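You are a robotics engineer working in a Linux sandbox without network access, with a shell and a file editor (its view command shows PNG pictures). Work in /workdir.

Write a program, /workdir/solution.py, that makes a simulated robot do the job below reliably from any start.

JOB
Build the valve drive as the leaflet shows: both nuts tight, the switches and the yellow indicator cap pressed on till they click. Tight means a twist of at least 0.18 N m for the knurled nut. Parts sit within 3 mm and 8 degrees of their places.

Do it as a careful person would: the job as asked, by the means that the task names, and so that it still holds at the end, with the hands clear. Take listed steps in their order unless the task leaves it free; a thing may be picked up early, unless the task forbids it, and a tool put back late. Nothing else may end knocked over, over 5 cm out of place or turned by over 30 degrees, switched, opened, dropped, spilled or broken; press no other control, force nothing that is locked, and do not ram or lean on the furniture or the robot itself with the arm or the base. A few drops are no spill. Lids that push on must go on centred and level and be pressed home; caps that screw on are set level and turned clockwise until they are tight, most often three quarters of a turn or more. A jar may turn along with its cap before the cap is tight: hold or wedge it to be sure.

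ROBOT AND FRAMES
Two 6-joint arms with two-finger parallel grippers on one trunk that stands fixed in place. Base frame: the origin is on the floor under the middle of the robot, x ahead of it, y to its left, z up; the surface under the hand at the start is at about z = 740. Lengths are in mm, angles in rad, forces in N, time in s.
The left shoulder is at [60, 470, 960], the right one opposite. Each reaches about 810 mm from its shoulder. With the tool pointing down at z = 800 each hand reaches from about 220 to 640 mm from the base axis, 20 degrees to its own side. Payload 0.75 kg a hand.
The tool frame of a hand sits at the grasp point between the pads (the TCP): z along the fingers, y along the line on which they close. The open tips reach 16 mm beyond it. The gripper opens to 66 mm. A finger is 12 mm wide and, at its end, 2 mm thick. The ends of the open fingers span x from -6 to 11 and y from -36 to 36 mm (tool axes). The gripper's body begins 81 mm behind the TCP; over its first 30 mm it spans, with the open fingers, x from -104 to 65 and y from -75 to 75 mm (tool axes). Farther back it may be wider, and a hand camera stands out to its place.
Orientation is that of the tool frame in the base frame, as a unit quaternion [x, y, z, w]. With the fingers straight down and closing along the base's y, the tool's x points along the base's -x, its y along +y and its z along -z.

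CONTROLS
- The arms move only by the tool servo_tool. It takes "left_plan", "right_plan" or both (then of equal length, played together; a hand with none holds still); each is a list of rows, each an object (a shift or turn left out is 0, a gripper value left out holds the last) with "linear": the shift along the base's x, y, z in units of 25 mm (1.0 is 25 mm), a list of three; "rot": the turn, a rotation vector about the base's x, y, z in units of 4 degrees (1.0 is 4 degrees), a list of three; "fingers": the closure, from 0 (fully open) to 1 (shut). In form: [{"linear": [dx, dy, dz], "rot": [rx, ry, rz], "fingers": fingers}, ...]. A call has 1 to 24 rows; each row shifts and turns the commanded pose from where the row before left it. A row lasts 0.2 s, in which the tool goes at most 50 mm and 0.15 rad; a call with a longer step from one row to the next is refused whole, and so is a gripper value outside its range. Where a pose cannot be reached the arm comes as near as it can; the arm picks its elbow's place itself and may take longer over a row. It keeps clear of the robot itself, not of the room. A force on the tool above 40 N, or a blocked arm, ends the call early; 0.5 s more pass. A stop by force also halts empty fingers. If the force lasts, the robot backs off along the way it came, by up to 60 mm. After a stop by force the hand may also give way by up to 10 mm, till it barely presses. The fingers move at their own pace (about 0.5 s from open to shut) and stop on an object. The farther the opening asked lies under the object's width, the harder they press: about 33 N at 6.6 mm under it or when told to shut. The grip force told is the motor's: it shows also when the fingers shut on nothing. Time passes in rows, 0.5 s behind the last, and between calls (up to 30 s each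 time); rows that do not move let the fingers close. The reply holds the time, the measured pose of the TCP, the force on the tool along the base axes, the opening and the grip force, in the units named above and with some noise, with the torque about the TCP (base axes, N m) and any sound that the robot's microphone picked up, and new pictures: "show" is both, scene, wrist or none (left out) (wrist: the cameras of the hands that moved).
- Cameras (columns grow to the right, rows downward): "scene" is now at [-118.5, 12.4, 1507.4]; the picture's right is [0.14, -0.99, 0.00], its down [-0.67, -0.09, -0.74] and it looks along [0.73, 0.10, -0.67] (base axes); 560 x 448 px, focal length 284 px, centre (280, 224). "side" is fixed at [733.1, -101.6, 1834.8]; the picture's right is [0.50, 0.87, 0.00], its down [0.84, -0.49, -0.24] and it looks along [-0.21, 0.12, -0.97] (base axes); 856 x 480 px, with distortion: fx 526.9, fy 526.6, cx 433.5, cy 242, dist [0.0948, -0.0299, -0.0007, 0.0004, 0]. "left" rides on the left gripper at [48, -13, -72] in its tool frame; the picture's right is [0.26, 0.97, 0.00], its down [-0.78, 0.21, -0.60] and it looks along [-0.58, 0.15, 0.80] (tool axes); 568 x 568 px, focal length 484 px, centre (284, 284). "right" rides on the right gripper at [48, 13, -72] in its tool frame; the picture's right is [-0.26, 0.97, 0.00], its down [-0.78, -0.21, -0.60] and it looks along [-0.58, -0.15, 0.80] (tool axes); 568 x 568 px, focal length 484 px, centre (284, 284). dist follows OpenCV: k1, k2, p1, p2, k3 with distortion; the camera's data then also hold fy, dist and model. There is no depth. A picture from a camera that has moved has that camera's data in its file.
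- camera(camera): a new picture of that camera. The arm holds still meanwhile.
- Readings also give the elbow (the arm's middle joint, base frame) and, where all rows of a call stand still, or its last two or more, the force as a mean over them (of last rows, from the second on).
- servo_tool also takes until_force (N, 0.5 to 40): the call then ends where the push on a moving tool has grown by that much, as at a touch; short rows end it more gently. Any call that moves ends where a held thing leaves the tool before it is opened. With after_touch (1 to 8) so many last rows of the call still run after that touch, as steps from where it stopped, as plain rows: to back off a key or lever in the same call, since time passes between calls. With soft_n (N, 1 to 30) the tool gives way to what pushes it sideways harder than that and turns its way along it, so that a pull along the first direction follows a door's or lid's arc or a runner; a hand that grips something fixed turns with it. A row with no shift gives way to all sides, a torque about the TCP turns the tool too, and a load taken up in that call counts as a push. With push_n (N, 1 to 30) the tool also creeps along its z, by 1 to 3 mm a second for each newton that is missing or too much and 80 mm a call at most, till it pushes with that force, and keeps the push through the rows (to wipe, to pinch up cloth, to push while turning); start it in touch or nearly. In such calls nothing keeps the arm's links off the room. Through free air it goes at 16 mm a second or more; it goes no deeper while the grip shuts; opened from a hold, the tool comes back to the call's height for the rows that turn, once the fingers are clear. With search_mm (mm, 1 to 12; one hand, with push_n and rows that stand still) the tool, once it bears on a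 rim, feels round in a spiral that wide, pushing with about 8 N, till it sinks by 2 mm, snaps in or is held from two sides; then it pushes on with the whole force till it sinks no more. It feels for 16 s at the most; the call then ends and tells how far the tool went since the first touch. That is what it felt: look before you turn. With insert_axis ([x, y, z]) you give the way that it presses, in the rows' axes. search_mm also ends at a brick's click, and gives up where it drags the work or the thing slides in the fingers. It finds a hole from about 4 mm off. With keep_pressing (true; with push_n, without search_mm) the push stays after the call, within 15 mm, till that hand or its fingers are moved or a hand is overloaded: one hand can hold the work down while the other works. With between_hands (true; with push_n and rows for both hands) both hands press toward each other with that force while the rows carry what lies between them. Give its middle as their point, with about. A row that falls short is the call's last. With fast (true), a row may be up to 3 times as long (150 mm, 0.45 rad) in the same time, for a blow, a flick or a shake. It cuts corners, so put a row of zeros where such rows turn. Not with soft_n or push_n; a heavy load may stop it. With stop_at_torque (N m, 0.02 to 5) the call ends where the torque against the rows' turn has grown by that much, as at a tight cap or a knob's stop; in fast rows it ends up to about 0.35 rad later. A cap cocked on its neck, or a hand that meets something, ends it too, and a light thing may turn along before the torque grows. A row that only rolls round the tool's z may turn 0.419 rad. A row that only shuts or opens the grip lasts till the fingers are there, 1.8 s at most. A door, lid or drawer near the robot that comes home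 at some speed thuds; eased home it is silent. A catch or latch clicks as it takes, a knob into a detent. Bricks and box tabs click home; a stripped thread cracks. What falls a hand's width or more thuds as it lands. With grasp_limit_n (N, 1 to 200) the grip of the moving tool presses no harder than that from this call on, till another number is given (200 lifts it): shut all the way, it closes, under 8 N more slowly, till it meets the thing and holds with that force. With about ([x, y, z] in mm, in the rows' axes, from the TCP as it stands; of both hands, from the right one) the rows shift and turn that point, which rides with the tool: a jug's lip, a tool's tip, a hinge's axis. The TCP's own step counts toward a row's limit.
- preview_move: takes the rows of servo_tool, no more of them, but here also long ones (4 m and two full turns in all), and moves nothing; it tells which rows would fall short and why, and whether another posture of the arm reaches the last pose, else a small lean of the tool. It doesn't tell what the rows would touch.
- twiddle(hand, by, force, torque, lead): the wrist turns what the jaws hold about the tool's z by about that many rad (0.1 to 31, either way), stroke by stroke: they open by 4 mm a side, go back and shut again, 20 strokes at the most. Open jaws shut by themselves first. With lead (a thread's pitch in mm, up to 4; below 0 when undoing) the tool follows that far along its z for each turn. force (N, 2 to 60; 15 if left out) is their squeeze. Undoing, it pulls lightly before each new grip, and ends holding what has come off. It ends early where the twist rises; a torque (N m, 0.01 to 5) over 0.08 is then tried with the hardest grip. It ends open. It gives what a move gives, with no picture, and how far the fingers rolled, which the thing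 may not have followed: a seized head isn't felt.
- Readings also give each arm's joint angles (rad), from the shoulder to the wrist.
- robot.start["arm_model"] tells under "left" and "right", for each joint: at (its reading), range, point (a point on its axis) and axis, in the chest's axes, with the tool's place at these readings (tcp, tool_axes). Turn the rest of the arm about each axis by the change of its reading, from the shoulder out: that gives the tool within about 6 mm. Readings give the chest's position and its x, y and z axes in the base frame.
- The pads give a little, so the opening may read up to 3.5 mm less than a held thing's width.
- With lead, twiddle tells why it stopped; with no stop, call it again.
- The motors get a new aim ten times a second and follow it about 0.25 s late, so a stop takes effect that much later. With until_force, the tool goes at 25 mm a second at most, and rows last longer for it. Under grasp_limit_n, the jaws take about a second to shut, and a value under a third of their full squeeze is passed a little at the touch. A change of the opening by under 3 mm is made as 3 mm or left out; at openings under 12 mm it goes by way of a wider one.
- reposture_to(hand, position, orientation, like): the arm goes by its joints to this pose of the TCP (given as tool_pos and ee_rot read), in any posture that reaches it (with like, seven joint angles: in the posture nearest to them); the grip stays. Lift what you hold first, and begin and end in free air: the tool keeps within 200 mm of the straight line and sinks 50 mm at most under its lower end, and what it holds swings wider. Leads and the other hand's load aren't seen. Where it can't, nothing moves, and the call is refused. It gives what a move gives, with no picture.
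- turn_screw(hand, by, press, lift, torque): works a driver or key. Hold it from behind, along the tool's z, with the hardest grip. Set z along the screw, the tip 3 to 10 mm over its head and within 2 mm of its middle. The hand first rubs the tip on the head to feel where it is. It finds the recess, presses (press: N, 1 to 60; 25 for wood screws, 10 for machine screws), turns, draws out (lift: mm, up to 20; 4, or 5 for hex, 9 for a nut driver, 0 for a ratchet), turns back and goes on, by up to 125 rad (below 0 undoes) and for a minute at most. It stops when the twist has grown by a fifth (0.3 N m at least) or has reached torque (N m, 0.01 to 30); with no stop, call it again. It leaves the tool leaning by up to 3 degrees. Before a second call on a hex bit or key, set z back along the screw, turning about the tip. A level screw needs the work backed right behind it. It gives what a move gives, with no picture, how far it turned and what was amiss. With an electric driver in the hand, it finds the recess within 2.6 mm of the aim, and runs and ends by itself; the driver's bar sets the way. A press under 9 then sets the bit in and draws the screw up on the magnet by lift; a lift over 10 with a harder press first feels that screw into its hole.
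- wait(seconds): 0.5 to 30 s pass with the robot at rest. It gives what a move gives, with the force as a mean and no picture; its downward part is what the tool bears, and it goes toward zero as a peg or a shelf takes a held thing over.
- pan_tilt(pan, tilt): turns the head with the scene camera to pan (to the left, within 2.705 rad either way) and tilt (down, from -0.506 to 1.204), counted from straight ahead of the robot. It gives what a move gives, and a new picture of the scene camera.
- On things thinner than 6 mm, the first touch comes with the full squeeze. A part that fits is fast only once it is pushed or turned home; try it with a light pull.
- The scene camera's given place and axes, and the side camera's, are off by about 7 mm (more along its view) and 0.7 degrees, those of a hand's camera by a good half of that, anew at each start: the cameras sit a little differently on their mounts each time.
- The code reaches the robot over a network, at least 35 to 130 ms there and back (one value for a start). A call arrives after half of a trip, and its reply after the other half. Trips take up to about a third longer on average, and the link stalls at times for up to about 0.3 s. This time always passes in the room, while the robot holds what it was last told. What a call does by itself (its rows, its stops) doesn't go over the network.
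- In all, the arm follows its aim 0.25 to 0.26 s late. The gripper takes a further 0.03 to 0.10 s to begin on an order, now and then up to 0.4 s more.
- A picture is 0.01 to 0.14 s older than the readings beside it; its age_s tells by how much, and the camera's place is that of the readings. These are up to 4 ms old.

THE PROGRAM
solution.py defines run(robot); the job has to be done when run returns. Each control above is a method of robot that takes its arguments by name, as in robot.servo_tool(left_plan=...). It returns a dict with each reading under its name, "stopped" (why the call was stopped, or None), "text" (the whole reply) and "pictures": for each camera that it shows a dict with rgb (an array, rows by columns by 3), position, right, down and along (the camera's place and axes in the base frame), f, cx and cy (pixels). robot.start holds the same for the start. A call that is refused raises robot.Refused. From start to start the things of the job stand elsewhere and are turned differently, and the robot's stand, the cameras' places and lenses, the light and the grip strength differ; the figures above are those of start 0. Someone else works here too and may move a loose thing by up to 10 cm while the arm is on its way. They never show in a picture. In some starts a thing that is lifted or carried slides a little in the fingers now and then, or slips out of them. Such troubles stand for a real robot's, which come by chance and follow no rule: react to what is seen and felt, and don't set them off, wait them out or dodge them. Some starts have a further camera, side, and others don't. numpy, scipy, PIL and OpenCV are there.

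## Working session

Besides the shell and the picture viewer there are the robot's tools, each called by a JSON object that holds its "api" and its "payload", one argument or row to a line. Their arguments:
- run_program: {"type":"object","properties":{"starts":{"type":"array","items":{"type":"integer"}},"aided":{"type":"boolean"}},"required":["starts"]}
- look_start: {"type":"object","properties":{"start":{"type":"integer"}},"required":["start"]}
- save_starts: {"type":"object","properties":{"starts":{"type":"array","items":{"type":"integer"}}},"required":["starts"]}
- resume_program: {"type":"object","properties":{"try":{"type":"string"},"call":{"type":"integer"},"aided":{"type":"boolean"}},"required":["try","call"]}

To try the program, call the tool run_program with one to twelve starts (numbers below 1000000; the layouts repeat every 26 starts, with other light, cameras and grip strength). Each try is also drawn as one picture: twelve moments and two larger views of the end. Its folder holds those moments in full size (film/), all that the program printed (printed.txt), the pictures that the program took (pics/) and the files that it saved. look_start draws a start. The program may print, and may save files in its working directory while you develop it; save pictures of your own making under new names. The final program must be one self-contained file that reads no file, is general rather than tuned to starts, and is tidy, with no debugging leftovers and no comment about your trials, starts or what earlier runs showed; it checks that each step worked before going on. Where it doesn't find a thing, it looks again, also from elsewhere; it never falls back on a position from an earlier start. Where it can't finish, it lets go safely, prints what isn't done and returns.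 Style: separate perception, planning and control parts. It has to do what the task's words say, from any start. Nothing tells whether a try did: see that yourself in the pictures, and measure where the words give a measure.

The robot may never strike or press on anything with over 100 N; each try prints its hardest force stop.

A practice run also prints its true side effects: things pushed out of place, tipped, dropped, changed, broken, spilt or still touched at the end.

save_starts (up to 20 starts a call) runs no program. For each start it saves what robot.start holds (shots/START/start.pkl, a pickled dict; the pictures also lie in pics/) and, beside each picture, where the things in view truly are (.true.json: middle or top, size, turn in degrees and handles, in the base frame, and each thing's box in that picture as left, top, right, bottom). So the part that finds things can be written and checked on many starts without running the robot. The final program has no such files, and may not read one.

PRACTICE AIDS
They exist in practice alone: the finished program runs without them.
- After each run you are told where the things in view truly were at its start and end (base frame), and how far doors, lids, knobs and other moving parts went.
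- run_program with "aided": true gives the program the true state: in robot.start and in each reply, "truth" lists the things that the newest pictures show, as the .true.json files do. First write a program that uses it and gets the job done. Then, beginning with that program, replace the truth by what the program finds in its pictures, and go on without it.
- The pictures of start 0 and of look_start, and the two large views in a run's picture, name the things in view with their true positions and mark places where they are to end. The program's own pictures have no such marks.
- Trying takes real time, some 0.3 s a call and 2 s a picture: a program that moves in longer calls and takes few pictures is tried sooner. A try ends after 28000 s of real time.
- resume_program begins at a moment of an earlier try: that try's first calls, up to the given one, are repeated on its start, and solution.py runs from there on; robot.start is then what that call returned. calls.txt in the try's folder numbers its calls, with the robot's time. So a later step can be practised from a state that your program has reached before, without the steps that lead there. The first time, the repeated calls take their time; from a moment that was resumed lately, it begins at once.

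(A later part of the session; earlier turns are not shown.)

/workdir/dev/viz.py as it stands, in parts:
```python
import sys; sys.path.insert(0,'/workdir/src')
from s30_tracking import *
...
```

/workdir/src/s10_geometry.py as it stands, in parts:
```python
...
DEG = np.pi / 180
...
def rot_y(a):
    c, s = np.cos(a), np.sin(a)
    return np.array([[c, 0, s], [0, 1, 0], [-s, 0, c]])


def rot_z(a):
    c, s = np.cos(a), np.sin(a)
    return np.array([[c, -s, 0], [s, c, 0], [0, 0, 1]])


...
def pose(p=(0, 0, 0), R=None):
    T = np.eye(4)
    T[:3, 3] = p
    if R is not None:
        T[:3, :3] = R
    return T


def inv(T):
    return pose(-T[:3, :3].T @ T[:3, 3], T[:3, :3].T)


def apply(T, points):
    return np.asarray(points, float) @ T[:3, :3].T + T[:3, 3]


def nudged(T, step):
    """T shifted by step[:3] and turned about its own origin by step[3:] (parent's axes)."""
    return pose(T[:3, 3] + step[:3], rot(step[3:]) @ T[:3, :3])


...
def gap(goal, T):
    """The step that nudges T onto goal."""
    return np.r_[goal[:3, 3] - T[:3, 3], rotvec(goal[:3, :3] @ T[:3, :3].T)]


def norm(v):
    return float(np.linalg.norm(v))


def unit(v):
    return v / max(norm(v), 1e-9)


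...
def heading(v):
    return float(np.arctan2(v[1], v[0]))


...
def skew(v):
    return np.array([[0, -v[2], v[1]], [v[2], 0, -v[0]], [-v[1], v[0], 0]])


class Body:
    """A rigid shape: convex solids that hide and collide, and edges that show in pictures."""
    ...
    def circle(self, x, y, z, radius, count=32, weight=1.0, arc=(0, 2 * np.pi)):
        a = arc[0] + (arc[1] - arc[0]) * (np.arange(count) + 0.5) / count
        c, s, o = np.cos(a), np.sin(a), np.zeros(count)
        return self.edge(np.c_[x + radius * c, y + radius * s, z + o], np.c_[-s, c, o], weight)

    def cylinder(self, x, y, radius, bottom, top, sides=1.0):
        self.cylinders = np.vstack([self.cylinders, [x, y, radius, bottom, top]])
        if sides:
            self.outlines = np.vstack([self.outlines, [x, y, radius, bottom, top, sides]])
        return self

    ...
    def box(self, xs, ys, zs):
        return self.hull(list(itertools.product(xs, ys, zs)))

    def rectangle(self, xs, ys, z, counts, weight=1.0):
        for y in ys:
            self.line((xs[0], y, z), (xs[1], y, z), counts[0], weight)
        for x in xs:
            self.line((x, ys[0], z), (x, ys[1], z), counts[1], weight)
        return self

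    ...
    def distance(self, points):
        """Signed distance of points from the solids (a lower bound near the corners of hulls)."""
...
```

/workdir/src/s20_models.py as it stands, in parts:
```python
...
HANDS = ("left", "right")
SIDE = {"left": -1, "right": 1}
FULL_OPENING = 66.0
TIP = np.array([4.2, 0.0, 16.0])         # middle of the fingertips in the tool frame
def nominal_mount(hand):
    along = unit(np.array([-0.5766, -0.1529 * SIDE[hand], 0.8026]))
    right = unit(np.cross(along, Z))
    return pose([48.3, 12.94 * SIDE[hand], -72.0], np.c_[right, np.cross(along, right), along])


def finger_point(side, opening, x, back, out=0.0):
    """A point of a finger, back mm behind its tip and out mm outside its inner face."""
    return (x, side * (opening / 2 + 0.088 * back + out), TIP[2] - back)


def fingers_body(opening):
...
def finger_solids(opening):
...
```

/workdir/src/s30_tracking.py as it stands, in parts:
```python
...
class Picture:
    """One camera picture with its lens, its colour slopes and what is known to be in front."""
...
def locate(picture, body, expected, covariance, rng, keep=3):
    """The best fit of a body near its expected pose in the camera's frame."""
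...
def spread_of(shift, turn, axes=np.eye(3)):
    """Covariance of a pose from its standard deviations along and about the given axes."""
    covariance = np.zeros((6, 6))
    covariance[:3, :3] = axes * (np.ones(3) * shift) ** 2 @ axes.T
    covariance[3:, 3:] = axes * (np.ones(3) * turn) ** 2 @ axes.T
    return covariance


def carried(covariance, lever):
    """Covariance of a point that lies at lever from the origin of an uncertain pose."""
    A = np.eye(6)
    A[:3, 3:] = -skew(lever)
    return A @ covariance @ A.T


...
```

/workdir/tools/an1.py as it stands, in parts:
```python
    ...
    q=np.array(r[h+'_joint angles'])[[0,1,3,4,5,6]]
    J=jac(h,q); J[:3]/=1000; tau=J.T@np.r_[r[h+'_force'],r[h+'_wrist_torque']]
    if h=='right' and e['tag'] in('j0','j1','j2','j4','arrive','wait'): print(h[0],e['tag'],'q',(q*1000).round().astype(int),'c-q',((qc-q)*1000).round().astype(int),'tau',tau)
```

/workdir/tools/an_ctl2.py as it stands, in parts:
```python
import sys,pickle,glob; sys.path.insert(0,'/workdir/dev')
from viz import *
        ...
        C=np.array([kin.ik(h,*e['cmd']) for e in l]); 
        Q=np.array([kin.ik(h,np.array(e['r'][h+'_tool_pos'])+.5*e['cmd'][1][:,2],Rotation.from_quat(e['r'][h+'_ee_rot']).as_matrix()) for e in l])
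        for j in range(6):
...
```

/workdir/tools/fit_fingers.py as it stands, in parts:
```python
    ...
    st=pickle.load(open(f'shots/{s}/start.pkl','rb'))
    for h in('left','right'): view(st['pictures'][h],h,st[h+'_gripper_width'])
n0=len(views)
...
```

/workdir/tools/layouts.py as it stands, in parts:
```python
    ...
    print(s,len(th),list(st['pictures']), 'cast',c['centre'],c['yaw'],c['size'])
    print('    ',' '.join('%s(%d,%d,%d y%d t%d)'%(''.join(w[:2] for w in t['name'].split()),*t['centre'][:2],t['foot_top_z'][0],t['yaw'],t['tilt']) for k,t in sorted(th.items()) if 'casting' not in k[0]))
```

{"api": "run_program", "payload": {
  "starts": [0,1,2,3,4,5,6,7],
  "aided": true
}}

```text
start 0: the program ran to its end; ended at 30 s after 14 calls; force stops 0; side effects: none; picture: runs/009_start0/film.png
truly, at the start (base frame, mm): valve drive casting middle [476.0, 11.0, 788.0], turned 9.0 degrees; drive motor middle [600.0, 208.0, 759.0], turned 11.0 degrees; small gear middle [473.0, 256.0, 752.0], turned 36.0 degrees; medium gear middle [580.0, 318.0, 752.0], turned 35.0 degrees; large gear middle [554.0, 451.0, 747.0], turned -70.0 degrees; output wheel middle [483.0, 458.0, 774.0], turned -8.0 degrees; top plate middle [609.0, -309.0, 760.0], turned -77.0 degrees; spacer sleeve middle [426.0, 444.0, 766.0], turned 19.0 degrees; switch cam middle [479.0, -161.0, 749.0], turned 102.0 degrees; spacer sleeve middle [545.0, 257.0, 771.0], turned 38.0 degrees; switch cam middle [452.0, -242.0, 749.0], turned -102.0 degrees; knurled nut middle [426.0, -144.0, 753.0], turned -74.0 degrees; limit switch middle [631.0, -137.0, 746.0], turned -88.0 degrees; knurled nut middle [396.0, -279.0, 747.0], turned -93.0 degrees; limit switch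 middle [508.0, -382.0, 746.0], turned 175.0 degrees; indicator cap middle [435.0, -338.0, 752.0], turned -94.0 degrees
truly, at the end (base frame, mm): valve drive casting middle [476.0, 11.0, 788.0], turned 9.0 degrees; drive motor middle [600.0, 208.0, 759.0], turned 11.0 degrees; small gear middle [473.0, 256.0, 752.0], turned 36.0 degrees; medium gear middle [580.0, 318.0, 752.0], turned 35.0 degrees; large gear middle [554.0, 451.0, 747.0], turned -70.0 degrees; output wheel middle [483.0, 458.0, 774.0], turned -8.0 degrees; top plate middle [609.0, -309.0, 760.0], turned -77.0 degrees; spacer sleeve middle [426.0, 444.0, 766.0], turned 19.0 degrees; switch cam middle [479.0, -161.0, 749.0], turned 102.0 degrees; spacer sleeve middle [545.0, 257.0, 771.0], turned 38.0 degrees; switch cam middle [452.0, -242.0, 749.0], turned -102.0 degrees; knurled nut middle [426.0, -144.0, 753.0], turned -74.0 degrees; limit switch middle [631.0, -137.0, 746.0], turned -88.0 degrees; knurled nut middle [396.0, -279.0, 747.0], turned -93.0 degrees; limit switch middle [508.0, -382.0, 746.0], turned 175.0 degrees; indicator cap middle [435.0, -338.0, 752.0], turned -94.0 degrees
['wait10 19.6', '4pics 4.2', '24rows 8.2', '24rows both 9.8', '6x1row 8.0', 'cpu3 3.0', 'after 5.5'] 09:46:56 (0.455078125, 0.13232421875, 0.07275390625)

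start 1: the program ran to its end; ended at 30 s after 14 calls; force stops 0; side effects: none; picture: runs/009_start1/film.png
truly, at the start (base frame, mm): valve drive casting middle [474.0, 53.0, 788.0], turned 180.0 degrees; drive motor middle [399.0, 437.0, 754.0], turned -135.0 degrees; small gear middle [431.0, 228.0, 752.0], turned 175.0 degrees; medium gear middle [576.0, 314.0, 752.0], turned -19.0 degrees; large gear middle [498.0, 300.0, 752.0], turned 35.0 degrees; output wheel middle [554.0, 205.0, 779.0], turned -2.0 degrees; top plate middle [577.0, -250.0, 761.0], turned -90.0 degrees; spacer sleeve middle [523.0, 465.0, 766.0], turned -158.0 degrees; switch cam middle [555.0, -402.0, 744.0], turned -101.0 degrees; spacer sleeve middle [492.0, 409.0, 771.0], turned 42.0 degrees; switch cam middle [395.0, -145.0, 744.0], turned 6.0 degrees; knurled nut middle [445.0, -160.0, 752.0], turned -90.0 degrees; limit switch middle [633.0, -315.0, 746.0], turned -91.0 degrees; knurled nut middle [457.0, -351.0, 752.0], turned 155.0 degrees; limit switch middle [430.0, -260.0, 751.0], turned 73.0 degrees; indicator cap middle [518.0, -229.0, 752.0], turned -16.0 degrees
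truly, at the end (base frame, mm): valve drive casting middle [474.0, 53.0, 788.0], turned 180.0 degrees; drive motor middle [399.0, 437.0, 754.0], turned -135.0 degrees; small gear middle [431.0, 228.0, 752.0], turned 175.0 degrees; medium gear middle [576.0, 314.0, 752.0], turned -19.0 degrees; large gear middle [498.0, 300.0, 752.0], turned 35.0 degrees; output wheel middle [554.0, 205.0, 779.0], turned -2.0 degrees; top plate middle [577.0, -250.0, 761.0], turned -90.0 degrees; spacer sleeve middle [523.0, 465.0, 766.0], turned -158.0 degrees; switch cam middle [555.0, -402.0, 744.0], turned -101.0 degrees; spacer sleeve middle [492.0, 409.0, 771.0], turned 42.0 degrees; switch cam middle [395.0, -145.0, 744.0], turned 6.0 degrees; knurled nut middle [445.0, -160.0, 752.0], turned -90.0 degrees; limit switch middle [633.0, -315.0, 746.0], turned -91.0 degrees; knurled nut middle [457.0, -351.0, 752.0], turned 155.0 degrees; limit switch middle [430.0, -260.0, 751.0], turned 73.0 degrees; indicator cap middle [518.0, -229.0, 752.0], turned -16.0 degrees
['wait10 21.6', '4pics 4.7', '24rows 12.0', '24rows both 10.0', '6x1row 10.2', 'cpu3 4.9', 'after 7.7'] 09:46:30 (0.37548828125, 0.0927734375, 0.05859375)

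start 2: the program ran to its end; ended at 30 s after 14 calls; force stops 0; side effects: none; picture: runs/009_start2/film.png
truly, at the start (base frame, mm): valve drive casting middle [416.0, 132.0, 788.0], turned 42.0 degrees; drive motor middle [431.0, 496.0, 759.0], turned -103.0 degrees; small gear middle [382.0, 415.0, 752.0], turned -26.0 degrees; medium gear middle [353.0, 349.0, 752.0], turned 23.0 degrees; large gear middle [433.0, 554.0, 747.0], turned -72.0 degrees; output wheel middle [305.0, 552.0, 774.0], turned 162.0 degrees; top plate middle [524.0, -161.0, 757.0], turned 158.0 degrees; spacer sleeve middle [438.0, 302.0, 771.0], turned 4.0 degrees; switch cam middle [421.0, -110.0, 749.0], turned -76.0 degrees; spacer sleeve middle [426.0, 379.0, 771.0], turned 27.0 degrees; switch cam middle [437.0, -59.0, 749.0], turned -174.0 degrees; knurled nut middle [473.0, -303.0, 747.0], turned -129.0 degrees; limit switch middle [345.0, -177.0, 754.0], turned -90.0 degrees; knurled nut middle [333.0, -134.0, 752.0], turned -163.0 degrees; limit switch middle [384.0, -144.0, 751.0], turned 80.0 degrees; indicator cap middle [392.0, -296.0, 747.0], turned 116.0 degrees
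truly, at the end (base frame, mm): valve drive casting middle [416.0, 132.0, 788.0], turned 42.0 degrees; drive motor middle [431.0, 496.0, 759.0], turned -103.0 degrees; small gear middle [382.0, 415.0, 752.0], turned -26.0 degrees; medium gear middle [353.0, 349.0, 752.0], turned 23.0 degrees; large gear middle [433.0, 554.0, 747.0], turned -72.0 degrees; output wheel middle [305.0, 552.0, 774.0], turned 162.0 degrees; top plate middle [524.0, -161.0, 757.0], turned 158.0 degrees; spacer sleeve middle [438.0, 302.0, 771.0], turned 4.0 degrees; switch cam middle [421.0, -110.0, 749.0], turned -76.0 degrees; spacer sleeve middle [426.0, 379.0, 771.0], turned 27.0 degrees; switch cam middle [437.0, -59.0, 749.0], turned -174.0 degrees; knurled nut middle [473.0, -303.0, 747.0], turned -129.0 degrees; limit switch middle [345.0, -177.0, 754.0], turned -90.0 degrees; knurled nut middle [333.0, -134.0, 752.0], turned -163.0 degrees; limit switch middle [384.0, -144.0, 751.0], turned 80.0 degrees; indicator cap middle [392.0, -296.0, 747.0], turned 116.0 degrees
['wait10 21.5', '4pics 4.1', '24rows 9.8', '24rows both 10.3', '6x1row 10.7', 'cpu3 5.3', 'after 6.0'] 09:46:30 (0.37548828125, 0.0927734375, 0.05859375)

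start 3: the program ran to its end; ended at 30 s after 14 calls; force stops 0; side effects: none; picture: runs/009_start3/film.png
truly, at the start (base frame, mm): valve drive casting middle [502.0, 79.0, 788.0], turned -64.0 degrees; drive motor middle [353.0, 511.0, 754.0], turned 96.0 degrees; small gear middle [473.0, 338.0, 752.0], turned 13.0 degrees; medium gear middle [478.0, 441.0, 752.0], turned 136.0 degrees; large gear middle [393.0, 312.0, 752.0], turned 96.0 degrees; output wheel middle [536.0, 351.0, 779.0], turned 149.0 degrees; top plate middle [527.0, -200.0, 761.0], turned -90.0 degrees; spacer sleeve middle [584.0, 449.0, 766.0], turned -98.0 degrees; switch cam middle [380.0, -335.0, 744.0], turned -46.0 degrees; spacer sleeve middle [418.0, 368.0, 771.0], turned -92.0 degrees; switch cam middle [453.0, -200.0, 749.0], turned -90.0 degrees; knurled nut middle [446.0, -241.0, 752.0], turned 89.0 degrees; limit switch middle [380.0, -236.0, 751.0], turned -155.0 degrees; knurled nut middle [423.0, -153.0, 752.0], turned 75.0 degrees; limit switch middle [438.0, -350.0, 746.0], turned -72.0 degrees; indicator cap middle [552.0, -355.0, 747.0], turned 172.0 degrees
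truly, at the end (base frame, mm): valve drive casting middle [502.0, 79.0, 788.0], turned -64.0 degrees; drive motor middle [353.0, 511.0, 754.0], turned 96.0 degrees; small gear middle [473.0, 338.0, 752.0], turned 13.0 degrees; medium gear middle [478.0, 441.0, 752.0], turned 136.0 degrees; large gear middle [393.0, 312.0, 752.0], turned 96.0 degrees; output wheel middle [536.0, 351.0, 779.0], turned 149.0 degrees; top plate middle [527.0, -200.0, 761.0], turned -90.0 degrees; spacer sleeve middle [584.0, 449.0, 766.0], turned -98.0 degrees; switch cam middle [380.0, -335.0, 744.0], turned -46.0 degrees; spacer sleeve middle [418.0, 368.0, 771.0], turned -92.0 degrees; switch cam middle [453.0, -200.0, 749.0], turned -90.0 degrees; knurled nut middle [446.0, -241.0, 752.0], turned 89.0 degrees; limit switch middle [380.0, -236.0, 751.0], turned -155.0 degrees; knurled nut middle [423.0, -153.0, 752.0], turned 75.0 degrees; limit switch middle [438.0, -350.0, 746.0], turned -72.0 degrees; indicator cap middle [552.0, -355.0, 747.0], turned 172.0 degrees
['wait10 17.8', '4pics 3.8', '24rows 8.6', '24rows both 10.1', '6x1row 8.6', 'cpu3 3.0', 'after 5.2'] 09:46:49 (0.3486328125, 0.1025390625, 0.0625)

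start 4: the program ran to its end; ended at 30 s after 14 calls; force stops 0; side effects: none; picture: runs/009_start4/film.png
truly, at the start (base frame, mm): valve drive casting middle [540.0, -11.0, 788.0], turned 14.0 degrees; drive motor middle [633.0, 415.0, 754.0], turned -20.0 degrees; small gear middle [670.0, 172.0, 747.0], turned -6.0 degrees; medium gear middle [476.0, 208.0, 752.0], turned 133.0 degrees; large gear middle [448.0, 413.0, 747.0], turned -145.0 degrees; output wheel middle [582.0, 201.0, 779.0], turned -157.0 degrees; top plate middle [650.0, -417.0, 758.0], turned -112.0 degrees; spacer sleeve middle [528.0, 298.0, 771.0], turned 151.0 degrees; switch cam middle [518.0, -240.0, 749.0], turned 46.0 degrees; spacer sleeve middle [573.0, 337.0, 771.0], turned 157.0 degrees; switch cam middle [578.0, -321.0, 749.0], turned -128.0 degrees; knurled nut middle [622.0, -247.0, 752.0], turned 119.0 degrees; limit switch middle [515.0, -444.0, 746.0], turned -69.0 degrees; knurled nut middle [472.0, -388.0, 753.0], turned -101.0 degrees; limit switch middle [514.0, -370.0, 751.0], turned -40.0 degrees; indicator cap middle [692.0, -259.0, 747.0], turned -3.0 degrees
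truly, at the end (base frame, mm): valve drive casting middle [540.0, -11.0, 788.0], turned 14.0 degrees; drive motor middle [633.0, 415.0, 754.0], turned -20.0 degrees; small gear middle [670.0, 172.0, 747.0], turned -6.0 degrees; medium gear middle [476.0, 208.0, 752.0], turned 133.0 degrees; large gear middle [448.0, 413.0, 747.0], turned -145.0 degrees; output wheel middle [582.0, 201.0, 779.0], turned -157.0 degrees; top plate middle [650.0, -417.0, 758.0], turned -112.0 degrees; spacer sleeve middle [528.0, 298.0, 771.0], turned 151.0 degrees; switch cam middle [518.0, -240.0, 749.0], turned 46.0 degrees; spacer sleeve middle [573.0, 337.0, 771.0], turned 157.0 degrees; switch cam middle [578.0, -321.0, 749.0], turned -128.0 degrees; knurled nut middle [622.0, -247.0, 752.0], turned 119.0 degrees; limit switch middle [515.0, -444.0, 746.0], turned -69.0 degrees; knurled nut middle [472.0, -388.0, 753.0], turned -101.0 degrees; limit switch middle [514.0, -370.0, 751.0], turned -40.0 degrees; indicator cap middle [692.0, -259.0, 747.0], turned -3.0 degrees
['wait10 20.4', '4pics 4.0', '24rows 10.0', '24rows both 11.8', '6x1row 9.3', 'cpu3 5.3', 'after 7.6'] 09:46:31 (0.34521484375, 0.0908203125, 0.05810546875)

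start 5: the program ran to its end; ended at 31 s after 14 calls; force stops 0; side effects: none; picture: runs/009_start5/film.png
truly, at the start (base frame, mm): valve drive casting middle [519.0, 61.0, 788.0], turned -7.0 degrees; drive motor middle [449.0, 564.0, 754.0], turned 171.0 degrees; small gear middle [578.0, 503.0, 752.0], turned 26.0 degrees; medium gear middle [505.0, 548.0, 747.0], turned 6.0 degrees; large gear middle [539.0, 359.0, 752.0], turned 165.0 degrees; output wheel middle [633.0, 368.0, 774.0], turned -120.0 degrees; top plate middle [612.0, -197.0, 759.0], turned 72.0 degrees; spacer sleeve middle [523.0, 442.0, 771.0], turned 42.0 degrees; switch cam middle [535.0, -102.0, 749.0], turned 115.0 degrees; spacer sleeve middle [502.0, 503.0, 771.0], turned 82.0 degrees; switch cam middle [469.0, -303.0, 744.0], turned 125.0 degrees; knurled nut middle [518.0, -51.0, 752.0], turned -26.0 degrees; limit switch middle [397.0, -284.0, 746.0], turned -92.0 degrees; knurled nut middle [465.0, -111.0, 752.0], turned -94.0 degrees; limit switch middle [395.0, -211.0, 746.0], turned -104.0 degrees; indicator cap middle [473.0, -156.0, 752.0], turned -73.0 degrees
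truly, at the end (base frame, mm): valve drive casting middle [519.0, 61.0, 788.0], turned -7.0 degrees; drive motor middle [449.0, 564.0, 754.0], turned 171.0 degrees; small gear middle [578.0, 503.0, 752.0], turned 26.0 degrees; medium gear middle [505.0, 548.0, 747.0], turned 6.0 degrees; large gear middle [539.0, 359.0, 752.0], turned 165.0 degrees; output wheel middle [633.0, 368.0, 774.0], turned -120.0 degrees; top plate middle [612.0, -197.0, 759.0], turned 72.0 degrees; spacer sleeve middle [523.0, 442.0, 771.0], turned 42.0 degrees; switch cam middle [535.0, -102.0, 749.0], turned 115.0 degrees; spacer sleeve middle [502.0, 503.0, 771.0], turned 82.0 degrees; switch cam middle [469.0, -303.0, 744.0], turned 125.0 degrees; knurled nut middle [518.0, -51.0, 752.0], turned -26.0 degrees; limit switch middle [397.0, -284.0, 746.0], turned -92.0 degrees; knurled nut middle [465.0, -111.0, 752.0], turned -94.0 degrees; limit switch middle [395.0, -211.0, 746.0], turned -104.0 degrees; indicator cap middle [473.0, -156.0, 752.0], turned -73.0 degrees
['wait10 16.5', '4pics 4.7', '24rows 8.8', '24rows both 9.9', '6x1row 9.8', 'cpu3 3.0', 'after 5.9'] 09:46:53 (0.3203125, 0.1005859375, 0.06201171875)

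start 6: the program ran to its end; ended at 31 s after 14 calls; force stops 0; side effects: none; picture: runs/009_start6/film.png
truly, at the start (base frame, mm): valve drive casting middle [555.0, -15.0, 788.0], turned 134.0 degrees; drive motor middle [606.0, 186.0, 759.0], turned -10.0 degrees; small gear middle [499.0, 336.0, 752.0], turned -76.0 degrees; medium gear middle [570.0, 347.0, 752.0], turned -57.0 degrees; large gear middle [582.0, 283.0, 752.0], turned 163.0 degrees; output wheel middle [630.0, 412.0, 774.0], turned 80.0 degrees; top plate middle [614.0, -422.0, 757.0], turned 89.0 degrees; spacer sleeve middle [525.0, 267.0, 771.0], turned 107.0 degrees; switch cam middle [534.0, -363.0, 749.0], turned -52.0 degrees; spacer sleeve middle [593.0, 234.0, 771.0], turned 22.0 degrees; switch cam middle [684.0, -249.0, 744.0], turned -17.0 degrees; knurled nut middle [495.0, -210.0, 752.0], turned -90.0 degrees; limit switch middle [482.0, -404.0, 751.0], turned 176.0 degrees; knurled nut middle [601.0, -202.0, 752.0], turned 53.0 degrees; limit switch middle [542.0, -292.0, 751.0], turned 170.0 degrees; indicator cap middle [555.0, -454.0, 747.0], turned 65.0 degrees
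truly, at the end (base frame, mm): valve drive casting middle [555.0, -15.0, 788.0], turned 134.0 degrees; drive motor middle [606.0, 186.0, 759.0], turned -10.0 degrees; small gear middle [499.0, 336.0, 752.0], turned -76.0 degrees; medium gear middle [570.0, 347.0, 752.0], turned -57.0 degrees; large gear middle [582.0, 283.0, 752.0], turned 163.0 degrees; output wheel middle [630.0, 412.0, 774.0], turned 80.0 degrees; top plate middle [614.0, -422.0, 757.0], turned 89.0 degrees; spacer sleeve middle [525.0, 267.0, 771.0], turned 107.0 degrees; switch cam middle [534.0, -363.0, 749.0], turned -52.0 degrees; spacer sleeve middle [593.0, 234.0, 771.0], turned 22.0 degrees; switch cam middle [684.0, -249.0, 744.0], turned -17.0 degrees; knurled nut middle [495.0, -210.0, 752.0], turned -90.0 degrees; limit switch middle [482.0, -404.0, 751.0], turned 176.0 degrees; knurled nut middle [601.0, -202.0, 752.0], turned 53.0 degrees; limit switch middle [542.0, -292.0, 751.0], turned 170.0 degrees; indicator cap middle [555.0, -454.0, 747.0], turned 65.0 degrees
['wait10 16.2', '4pics 4.7', '24rows 8.6', '24rows both 9.3', '6x1row 8.8', 'cpu3 3.1', 'after 5.4'] 09:46:51 (0.3203125, 0.1005859375, 0.06201171875)

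start 7: the program ran to its end; ended at 30 s after 14 calls; force stops 0; side effects: none; picture: runs/009_start7/film.png
truly, at the start (base frame, mm): valve drive casting middle [539.0, -65.0, 788.0], turned 177.0 degrees; drive motor middle [539.0, 372.0, 759.0], turned 25.0 degrees; small gear middle [490.0, 260.0, 752.0], turned -60.0 degrees; medium gear middle [651.0, 377.0, 752.0], turned -107.0 degrees; large gear middle [572.0, 195.0, 752.0], turned 79.0 degrees; output wheel middle [575.0, 271.0, 779.0], turned -146.0 degrees; top plate middle [664.0, -296.0, 759.0], turned 79.0 degrees; spacer sleeve middle [447.0, 318.0, 766.0], turned 80.0 degrees; switch cam middle [564.0, -434.0, 744.0], turned 158.0 degrees; spacer sleeve middle [668.0, 299.0, 771.0], turned -39.0 degrees; switch cam middle [656.0, -451.0, 744.0], turned -43.0 degrees; knurled nut middle [450.0, -279.0, 750.0], turned -120.0 degrees; limit switch middle [479.0, -374.0, 751.0], turned -87.0 degrees; knurled nut middle [452.0, -453.0, 747.0], turned -33.0 degrees; limit switch middle [541.0, -385.0, 751.0], turned -96.0 degrees; indicator cap middle [549.0, -344.0, 752.0], turned -177.0 degrees
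truly, at the end (base frame, mm): valve drive casting middle [539.0, -65.0, 788.0], turned 177.0 degrees; drive motor middle [539.0, 372.0, 759.0], turned 25.0 degrees; small gear middle [490.0, 260.0, 752.0], turned -60.0 degrees; medium gear middle [651.0, 377.0, 752.0], turned -107.0 degrees; large gear middle [572.0, 195.0, 752.0], turned 79.0 degrees; output wheel middle [575.0, 271.0, 779.0], turned -146.0 degrees; top plate middle [664.0, -296.0, 759.0], turned 79.0 degrees; spacer sleeve middle [447.0, 318.0, 766.0], turned 80.0 degrees; switch cam middle [564.0, -434.0, 744.0], turned 158.0 degrees; spacer sleeve middle [668.0, 299.0, 771.0], turned -39.0 degrees; switch cam middle [656.0, -451.0, 744.0], turned -43.0 degrees; knurled nut middle [450.0, -279.0, 750.0], turned -120.0 degrees; limit switch middle [479.0, -374.0, 751.0], turned -87.0 degrees; knurled nut middle [452.0, -453.0, 747.0], turned -33.0 degrees; limit switch middle [541.0, -385.0, 751.0], turned -96.0 degrees; indicator cap middle [549.0, -344.0, 752.0], turned -177.0 degrees
['wait10 20.8', '4pics 4.0', '24rows 11.5', '24rows both 9.5', '6x1row 10.8', 'cpu3 5.4', 'after 6.0'] 09:46:30 (0.37548828125, 0.0927734375, 0.05859375)
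```

```bash
cd /workdir
cat >> src/s20_models.py <<'E'


def gripper_points(opening):
    """Points on the skin of the gripper (tool frame), and which of them belong to the fingers."""
    points = []
    for side in (-1, 1):
        for back in (0, 4, 8, 13, 19, 26, 34, 43, 52, 61, 70):
            across = np.linspace(-0.8 - 0.34 * back, 9.2 + 0.2 * back + 9 * (back > 65), 3 + back // 15)
            points += [finger_point(side, opening, x, back, out)
                       for x in across for out in (0, 1.6 + 0.34 * back)]
    on_finger = len(points)
    for xs, ys, zs, steps in GRIPPER_BLOCKS:
        grid = [np.linspace(a, b, n) for (a, b), n in zip((xs, ys, zs), steps)]
        points += [p for p in itertools.product(*grid) if p[0] in xs or p[1] in ys or p[2] == zs[1]]
    return np.array(points), np.arange(len(points)) < on_finger


# Rail, hand camera (either side), motor housing, and the bracket opposite the camera.
GRIPPER_BLOCKS = [((-27, 36), (-75, 75), (-100, -70), (5, 11, 2)),
                  ((42, 66), (-26, 26), (-93, -68), (3, 5, 2)),
                  ((-35, 35), (-45, 45), (-160, -100), (3, 4, 3)),
                  ((-128, -60), (-28, 28), (-160, -100), (4, 3, 3))]

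# The casting's frame lies on the bench under its middle, with x toward the output wheel.
BENCH_Z = 740.0
DECK = 24.0
MOTOR_X, PIN_X, BUSH_X, POST_X = -55.0, (-34.0, -10.0, 17.0), 47.0, (-96.0, 96.0)
SHOULDERS = (45.0, 52.0, 59.0)
RING_TOP, PIN_TOP, BUSH_TOP, POST_TOP = 29.0, 81.0, 65.0, 95.0


def casting_body():
    body = Body()
    body.box((-124.6, 124.6), (-54.7, 54.7), (0, 13.3))
    body.rectangle((-124.6, 124.6), (-54.7, 54.7), 13.3, (50, 24))
    body.box((-111.1, 111.1), (-33.7, 33.7), (13.3, 22.5))
    body.rectangle((-111.1, 111.1), (-33.7, 33.7), 22.5, (44, 14), 0.7)
    for x, y in itertools.product((-76, 76), (-26, 26)):
        body.circle(x, y, DECK + 0.65, 3.5, 16, 1.5)
    body.cylinder(MOTOR_X, 0, 16, 22.5, RING_TOP, 0)
    body.circle(MOTOR_X, 0, 28.7, 15.6, 40, 0.7).circle(MOTOR_X, 0, DECK, 16, 40, 0.5)
    for x, shoulder in zip(PIN_X, SHOULDERS):
        body.cylinder(x, 0, 4, 22.5, shoulder - 0.2).cylinder(x, 0, 2.5, shoulder - 0.2, PIN_TOP - 2)
        body.circle(x, 0, shoulder - 0.2, 4, 12).circle(x, 0, DECK, 4, 12)
        body.circle(x, 0, PIN_TOP - 2, 2.5, 10, 0.5)
    body.cylinder(BUSH_X, 0, 10.5, 22.5, 53.5).cylinder(BUSH_X, 0, 7.4, 53.5, BUSH_TOP)
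    body.circle(BUSH_X, 0, BUSH_TOP, 7.4, 24).circle(BUSH_X, 0, BUSH_TOP, 4.9, 24)
    body.circle(BUSH_X, 0, 53.5, 7.4, 24).circle(BUSH_X, 0, 53.5, 10.5, 24, 0.5)
    body.circle(BUSH_X, 0, DECK, 10.5, 24)
    for x in POST_X:
        body.cylinder(x, 0, 3.8, 22.5, POST_TOP - 1)
        body.circle(x, 0, DECK, 3.8, 12).circle(x, 0, POST_TOP - 1.2, 3.8, 12, 0.5)
    return body
E
cat > src/s25_kinematics.py <<'E'
from s20_models import *  # LINK

# =====================================================================================
# Kinematics of the arms (joints: base, shoulder, elbow, forearm roll, wrist pitch, wrist roll)
# =====================================================================================

SHOULDER = {"left": np.array([60.0, 470.0, 960.0]), "right": np.array([60.0, -470.0, 960.0])}
UPPER_ARM = np.array([60.0, 0.0, 300.0])
FOREARM, HAND_LENGTH = 300.0, 199.5
REACH = 598.0            # farthest useful distance of the wrist from the shoulder


def forward(hand, q, with_jacobian=False):
    side = SIDE[hand]
    base = rot_z(side * q[0])
    upper = base @ rot_y(q[1])
    fore = upper @ rot_y(q[2])
    rolled = fore @ rot_z(side * q[3])
    R = rolled @ rot_y(q[4]) @ rot_z(side * q[5])
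    elbow = SHOULDER[hand] + upper @ UPPER_ARM
    wrist = elbow + FOREARM * fore[:, 2]
    T = pose(wrist + HAND_LENGTH * R[:, 2], R)
    if not with_jacobian:
        return T
    axes = np.array([side * Z, base[:, 1], base[:, 1], side * fore[:, 2], rolled[:, 1], side * R[:, 2]])
    pivots = np.array([SHOULDER[hand], SHOULDER[hand], elbow, wrist, wrist, wrist])
    return T, np.vstack([np.cross(axes, T[:3, 3] - pivots).T, axes.T])


def wrist_of(hand, T):
    return T[:3, 3] - HAND_LENGTH * T[:3, 2] - SHOULDER[hand]


def inverse(hand, T):
    """Joint angles, elbow up; a pose out of reach gives the stretched arm."""
    side, wrist, upper = SIDE[hand], wrist_of(hand, T), norm(UPPER_ARM)
    offset = np.arctan2(UPPER_ARM[0], UPPER_ARM[2])
    bend = np.arccos(np.clip((wrist @ wrist - upper ** 2 - FOREARM ** 2) / (2 * upper * FOREARM), -1, 1))
    shoulder = np.arctan2(norm(wrist[:2]), wrist[2]) - offset
    shoulder -= np.arctan2(FOREARM * np.sin(bend), upper + FOREARM * np.cos(bend))
    M = (rot_z(heading(wrist)) @ rot_y(shoulder + bend + offset)).T @ T[:3, :3]
    return np.array([side * heading(wrist), shoulder, bend + offset, side * np.arctan2(M[1, 2], M[0, 2]),
                     np.arccos(np.clip(M[2, 2], -1, 1)), side * np.arctan2(M[2, 1], -M[2, 0])])


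def bearing(hand, point):
    return heading(point[:2] - SHOULDER[hand][:2])


def tool_axes(azimuth, lean=0.0, roll=0.0):
    """Fingers down, leaning toward the azimuth; unrolled, the camera is behind and below them."""
    return rot_z(azimuth) @ rot_y(np.pi - lean) @ rot_z(roll)


def comfortable(hand, T, reach=REACH):
    """Whether the arm takes this pose well away from its limits and its singular wrist."""
    q = inverse(hand, T)
    return bool(norm(wrist_of(hand, T)) <= reach and q[1] < 1.19 and q[2] < 2.6 and abs(q[3]) < 1.75
                and 0.24 < q[4] < 2.05 and abs(q[5]) < 2.85)
E
cat > src/s35_calibration.py <<'E'
from s25_kinematics import *  # LINK
from s30_tracking import *  # LINK

# =====================================================================================
# Perception: where the hands and their cameras truly are
# =====================================================================================


class Calibration:
    """Kalman filter over the joints' zero errors, the camera mounts and the casting's place."""

    JOINTS = {"left": slice(0, 6), "right": slice(12, 18)}
    MOUNT = {"left": slice(6, 12), "right": slice(18, 24)}
    CASTING = slice(24, 27)
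    PLAY = np.array([0.7, 0.7, 0.8, 1.5, 1.5, 1.2]) * 1e-3      # what differs from look to look

    def __init__(self):
        self.state = np.zeros(27)
        one_hand = [0.012, 0.008, 0.012, 0.04, 0.025, 0.06] + [3.5] * 3 + [0.35 * DEG] * 3
        self.covariance = np.diag(np.array(one_hand * 2 + [25, 25, 6 * DEG]) ** 2)
        self.last_joints = {}

    def offsets(self, hand):
        return self.state[self.JOINTS[hand]]

    def mount(self, hand):
        return nudged(nominal_mount(hand), self.state[self.MOUNT[hand]])

    def tool(self, hand, joints):
        return forward(hand, joints + self.offsets(hand))

    def casting(self):
        x, y, yaw = self.state[self.CASTING]
        return pose([x, y, BENCH_Z], rot_z(yaw))

    def set_casting(self, T):
        self.state[self.CASTING] = T[0, 3], T[1, 3], heading(T[:3, 0])

    def _linearised(self, predict):
        here, state = predict(), self.state
        J = np.zeros((6, len(state)))
        for i in range(len(state)):
            self.state = state.copy()
            self.state[i] += 1e-5
            J[:, i] = gap(predict(), here) / 1e-5
        self.state = state
        return here, J

    def _noise(self, hand, J):
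        by_joints = J[:, self.JOINTS[hand]] * self.PLAY
        return by_joints @ by_joints.T + spread_of(0.15, 0.03 * DEG)

    def _in_camera(self, hand, joints, thing):
        return lambda: inv(self.tool(hand, joints) @ self.mount(hand)) @ thing()

    def expect(self, hand, joints, thing=None):
        """Pose and covariance in the hand's camera of a pose in the room (by default the casting)."""
        T, J = self._linearised(self._in_camera(hand, joints, self.casting if thing is None else lambda: thing))
        return T, J @ self.covariance @ J.T + self._noise(hand, J)

    def _update(self, hand, predict, fit):
        before = self.state.copy()
        blur = np.linalg.inv(fit.information + np.linalg.inv(spread_of(100, 1.0)))
        for _ in range(3):
            T, J = self._linearised(predict)
            S = J @ self.covariance @ J.T + self._noise(hand, J) + blur
            gain = self.covariance @ J.T @ np.linalg.inv(S)
            self.state = before + gain @ (gap(fit.pose, T) + J @ (self.state - before))
        self.covariance = self.covariance - gain @ S @ gain.T
        self.covariance = (self.covariance + self.covariance.T) / 2

    def drift(self, hand, joints):
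        """The zero errors change a little with the posture."""
        moved = norm((joints - self.last_joints.get(hand, joints))[:5])
        self.last_joints[hand] = joints
        block = self.JOINTS[hand]
        self.covariance[block, block] += np.diag(self.PLAY ** 2) * (0.03 + min(moved, 0.6))

    def saw_fingers(self, hand, fit):
        self._update(hand, lambda: inv(self.mount(hand)), fit)

    def saw_casting(self, hand, joints, fit):
        self._update(hand, self._in_camera(hand, joints, self.casting), fit)
E
cat > src/s50_arm.py <<'E'
from s35_calibration import *  # LINK

# =====================================================================================
# Control: one arm, moved in spite of its friction and sag
# =====================================================================================


class Arm:
    """Turns true poses into servo rows, and learns how far each joint lags its command."""

    # Command minus rest angle of a joint that has moved down (row 0) or up (row 1) its scale.
    LAG = np.array([[-2.0, -28.0, -15.0, -1.5, -3.5, -1.0], [2.0, -4.0, 3.0, 1.5, 3.5, 1.0]]) * 1e-3

    def __init__(self, robot, hand, calibration):
        self.robot, self.hand, self.calibration = robot, hand, calibration
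        self.lag = self.LAG.copy()
        self.take(robot.start)
        self.command = self.reading
        self.synced = False

    def take(self, reply):
        hand = self.hand
        self.reply = reply
        self.reading = pose(reply[hand + "_tool_pos"], Rotation.from_quat(reply[hand + "_ee_rot"]).as_matrix())
        self.joints = inverse(hand, self.reading)
        self.opening = float(reply[hand + "_gripper_width"])
        self.force = np.array(reply[hand + "_force"], float)
        self.torque = np.array(reply[hand + "_wrist_torque"], float)
        self.stopped = reply["stopped"]
        if self.stopped:
            self.command, self.synced = self.reading, False
        return reply

    @property
    def tool(self):
        return self.calibration.tool(self.hand, self.joints)

    def joints_for(self, T):
        return inverse(self.hand, T) - self.calibration.offsets(self.hand)

    def sync(self):
        """Make the command known again after the robot has changed it. Only in free air."""
        if self.synced:
            return
        goal = forward(self.hand, self.joints + self.lag.mean(0))
        try:
            self.take(self.robot.reposture_to(
                hand=self.hand, position=goal[:3, 3].tolist(),
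                orientation=Rotation.from_matrix(goal[:3, :3]).as_quat().tolist(),
                like=np.insert(self.joints, 2, 0.0).tolist()))
        except self.robot.Refused:
            return
        if not self.stopped:
            self.command, self.synced = goal, True

    def play(self, commands, opening=None, **options):
        """Send one row for each commanded pose; False if the robot stopped early."""
        for first in range(0, len(commands), 24):
            rows = []
            for command in commands[first:first + 24]:
                step = gap(command, self.command)
                rows.append({"linear": (step[:3] / 25).tolist(), "rot": (step[3:] / (4 * DEG)).tolist()})
                self.command = command
            if opening is not None and first == 0:
                rows[0]["fingers"] = float(np.clip(1 - opening / FULL_OPENING, 0, 1))
            self.take(self.robot.servo_tool(**{self.hand + "_plan": rows}, **options))
            if self.stopped:
                return False
        return True

    def spaced(self, joint_path, stride):
        """Commanded poses along a path of commanded joint angles, at most a stride apart."""
        fine = [self.command]
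        joint_path = [inverse(self.hand, self.command)] + list(joint_path)
        for a, b in zip(joint_path, joint_path[1:]):
            count = int(np.abs(b - a).max() / 0.02) + 1 + int(norm(gap(
                forward(self.hand, b), forward(self.hand, a))[:3]) / (0.3 * stride))
            fine += [forward(self.hand, a + (b - a) * (i + 1) / count) for i in range(count)]
        steps = np.array([gap(b, a) for a, b in zip(fine, fine[1:])])
        way = np.r_[0, np.cumsum(np.maximum(np.linalg.norm(steps[:, :3], axis=1) / stride,
                                            np.linalg.norm(steps[:, 3:], axis=1) / 0.14) + 1e-9)]
        commands = []
        for mark in np.linspace(0, way[-1], int(way[-1]) + 2)[1:]:
            i = min(np.searchsorted(way, mark) - 1, len(steps) - 1)
            commands.append(nudged(fine[i], steps[i] * (mark - way[i]) / (way[i + 1] - way[i])))
        return commands

    def led(self, joint_path):
        """The commands that make the joints pass through the path, each led by its lag."""
        lead = np.clip(inverse(self.hand, self.command) - self.joints, *self.lag)
        reached, commands, sense = self.joints.copy(), [], np.zeros(6)
        for joints in joint_path:
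            moving = np.abs(joints - reached) > 1.2e-3
            sense = np.where(moving, np.sign(joints - reached), sense)
            lead = np.where(moving, np.where(sense > 0, self.lag[1], self.lag[0]), lead)
            reached = np.where(moving, joints, reached)
            commands.append(reached + lead)
        return commands, sense

    def follow(self, joint_path, stride=45.0, opening=None, free=True, **options):
        """Move through joint angles. In free air the lag of each joint is learnt on the way."""
        before = self.joints
        commands, sense = self.led(joint_path)
        if not self.play(self.spaced(commands, stride), opening, **options):
            return False
        if free:
            lag = inverse(self.hand, self.command) - self.joints
            rate = np.array([0.15, 0.4, 0.35, 0.1, 0.1, 0.1]) if self.synced else np.full(6, 0.4)
            for j in np.flatnonzero(sense):
                row = int(sense[j] > 0)
                short = sense[j] * (joint_path[-1][j] - self.joints[j]) > 0
                if short or abs(self.joints[j] - before[j]) > 2e-3:
                    self.lag[row, j] += rate[j] * np.clip(lag[j] - self.lag[row, j], -0.02, 0.02)
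            self.lag = np.clip(np.sort(self.lag, 0), self.LAG - 0.025, self.LAG + 0.015)
        return True

    def straight(self, goal, start=None):
        """Joint angles along the straight way to a pose."""
        start = self.tool if start is None else start
        step = gap(goal, start)
        count = int(max(norm(step[:3]) / 8, norm(step[3:]) / 0.08)) + 1
        return [self.joints_for(nudged(start, step * (i + 1) / count)) for i in range(count)]

    def move(self, goal, stride=30.0, opening=None, **options):
        return self.follow(self.straight(goal), stride, opening, **options)

    def settle(self, goal, point=TIP, side=0.7, height=2.0, turn=1.2 * DEG, tries=4):
        """Bring a point of the tool onto its place under goal, by the joints that stick least."""
        scale = 1 / np.array([side, side, height, turn, turn, turn])
        for attempt in range(tries + 1):
            T, J = forward(self.hand, self.joints + self.calibration.offsets(self.hand), True)
            J[:3] -= skew(T[:3, :3] @ point) @ J[3:]
            error = np.r_[apply(goal, point) - apply(T, point), gap(goal, T)[3:]] * scale
            if max(norm(error[:2]), abs(error[2]), norm(error[3:])) < 1:
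                return True
            if attempt == tries:
                return False
            best = None
            for used in ([0, 3, 4, 5], [0, 2, 3, 4, 5], [0, 1, 3, 4, 5], [0, 1, 2, 3, 4, 5]):
                A = J[:, used] * scale[:, None]
                change = np.zeros(6)
                change[used] = np.linalg.solve(A.T @ A + np.eye(len(used)) / 0.05 ** 2, A.T @ error)
                cost = norm(error - (J @ change) * scale) + 0.25 * (2 in used) + 0.3 * (1 in used)
                if best is None or cost < best[0]:
                    best = cost, change
            if not self.follow([self.joints + best[1]]):
                return False

    def grip(self, opening, **options):
        return self.play([self.command], opening, **options)

    def picture(self):
        """A new picture of this hand's camera, placed by the calibration."""
        picture = Picture(self.robot.camera(camera=self.hand)["pictures"][self.hand])
        picture.hand = self.hand
        self.reading = picture.reading @ inv(nominal_mount(self.hand))
        self.joints = picture.joints = inverse(self.hand, self.reading)
        self.calibration.drift(self.hand, self.joints)
        mount = self.calibration.mount(self.hand)
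        picture.camera = self.tool @ mount
        picture.blockers.append((finger_solids(self.opening), inv(mount), 0.6))
        return picture
E
cat > dev/rig.py <<'E'
import sys,pickle,time; sys.path.insert(0,'/workdir/src'); sys.path.insert(0,'/workdir/dev')
from s50_arm import *
np.set_printoptions(precision=1,suppress=True,linewidth=200)
class Spy:
    "robot wrapper: keeps the newest truth and shots"
    def __init__(s,robot):
        s.r=robot; s.start=robot.start; s.Refused=robot.Refused; s.truth={}; s.last=None; s.n=0; s.t=0; s.note(robot.start)
    def note(s,r):
        s.t=r.get('time_s',s.t)
        if r.get('truth'):
            s.now=r['truth']
            for t in r['truth']:
                k=t['name']; L=s.truth.setdefault(k,[])
                two=k in('spacer sleeve','switch cam','knurled nut','limit switch')
                d=[np.linalg.norm(np.subtract(t['centre'],o['centre'])) for o in L]
                if d and (not two or min(d)<5 or len(L)==2): L[int(np.argmin(d))]=t
                else: L.append(t)
    def __getattr__(s,k):
        f=getattr(s.r,k)
        def g(**kw):
            r=f(**kw); s.n+=1; s.note(r); s.last=r; return r
        return g
def tpose(t): return pose(t['centre'][:2]+[t['foot_top_z'][0]],rot_z(t['yaw']*DEG))
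def aim_camera(hand,target,R,dist,off=25):
    "tool pose whose camera sees target at dist, off deg from the tool axis"
    m=nominal_mount(hand); d=unit(np.array([-np.sin(off*DEG),-m[1,3]/110,np.cos(off*DEG)]))
    return pose(np.asarray(target)-R@(m[:3,3]+d*dist),R)
E
cat > solution.py <<'E'
import sys; sys.path.insert(0,'/workdir/dev')
from rig import *
def run(robot):
    robot=Spy(robot); cal=Calibration(); rng=np.random.default_rng(0); shots=[]
    arms={h:Arm(robot,h,cal) for h in HANDS}; CAST=casting_body()
    cal.set_casting(tpose(robot.truth['valve drive casting'][0]))
    def snap(a,tag,cast=False):
        p=a.picture(); ag=None
        if cast:
            exp,cov=cal.expect(a.hand,a.joints); f=locate(p,CAST,exp,cov,rng); ag=f.agreement
            if f.agreement>.6 and f.support>80: cal.saw_casting(a.hand,a.joints,f)
            print(tag,a.hand[0],'%.2f %d'%(ag,f.support),gap(f.pose,exp)*[1,1,1,57,57,57])
        sh={k:v for k,v in robot.last['pictures'][a.hand].items() if k!='rgb'}
        shots.append(dict(h=a.hand,tag=tag,n=robot.n,shot=sh,joints=a.joints,opening=a.opening,truth=robot.now))
        return p
    for h,a in arms.items():
        a.sync(); s=-SIDE[h]
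        a.follow([a.joints_for(pose([330,s*500,990],tool_axes(0,-12*DEG)))])
        p=snap(a,'survey'); p.blockers=[]; exp=inv(nominal_mount(h))
        f=locate(p,fingers_body(a.opening),exp,carried(spread_of(3.5,.35*DEG),exp[:3,3]),rng); cal.saw_fingers(h,f)
    for h,a in arms.items():
        s=-SIDE[h]; home=a.joints
        for y in(330,170):
            a.follow([a.joints_for(pose([340,s*y,990],tool_axes(0,-12*DEG)))]); snap(a,'survey')
        c=cal.casting()[:3,3]+[0,0,40]
        for lean,roll,dist in((5,0,290),(35,35,230),(20,-70,230)):
            while True:
                T=aim_camera(h,c,tool_axes(bearing(h,c),lean*DEG,s*roll*DEG),dist)
                if comfortable(h,T) or lean>60: break
                lean+=5; roll*=.8
            a.follow([a.joints_for(T)]); snap(a,'cast',True)
        err=[]
        for name,L in list(robot.truth.items()):
            for t in list(L):
                if 'casting' in name or (t['centre'][1]>c[1])!=(h=='left'): continue
                for k in range(2):
                    for it in range(200):
                        R=tool_axes(bearing(h,np.array(t['centre']))+rng.uniform(-.6,.6),rng.uniform(-20,10)*DEG if k==0 and it<100 else rng.uniform(10,40)*DEG,rng.uniform(-.8,.8))
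                        T=aim_camera(h,t['centre'],R,rng.uniform(130,170+it*.5),rng.uniform(17,27))
                        if comfortable(h,T) and apply(T,gripper_points(66)[0])[:,2].min()>(835 if h=='left' else 800) and CAST.distance(apply(inv(cal.casting())@T,gripper_points(66)[0])).min()>25: break
                    else: continue
                    q=a.joints_for(T); up=np.array([0,-.13,0,0,.13,0])
                    a.follow([a.joints+up,q+up,q]); e0=gap(T,a.tool)[:3]; n=robot.n
                    if k==0: ok=a.settle(T); err.append('%s>%d%s'%(e0,robot.n-n,'' if ok else '!'))
                    snap(a,'part:'+name)
        print(h,' '.join(err),a.lag*1e3)
        a.follow([a.joints+[0,-.2,0,0,.2,0],home])
    pickle.dump(dict(shots=shots,cal=cal,truth=robot.truth),open('shots.pkl','wb'))
E
```

```text
(no output)
```

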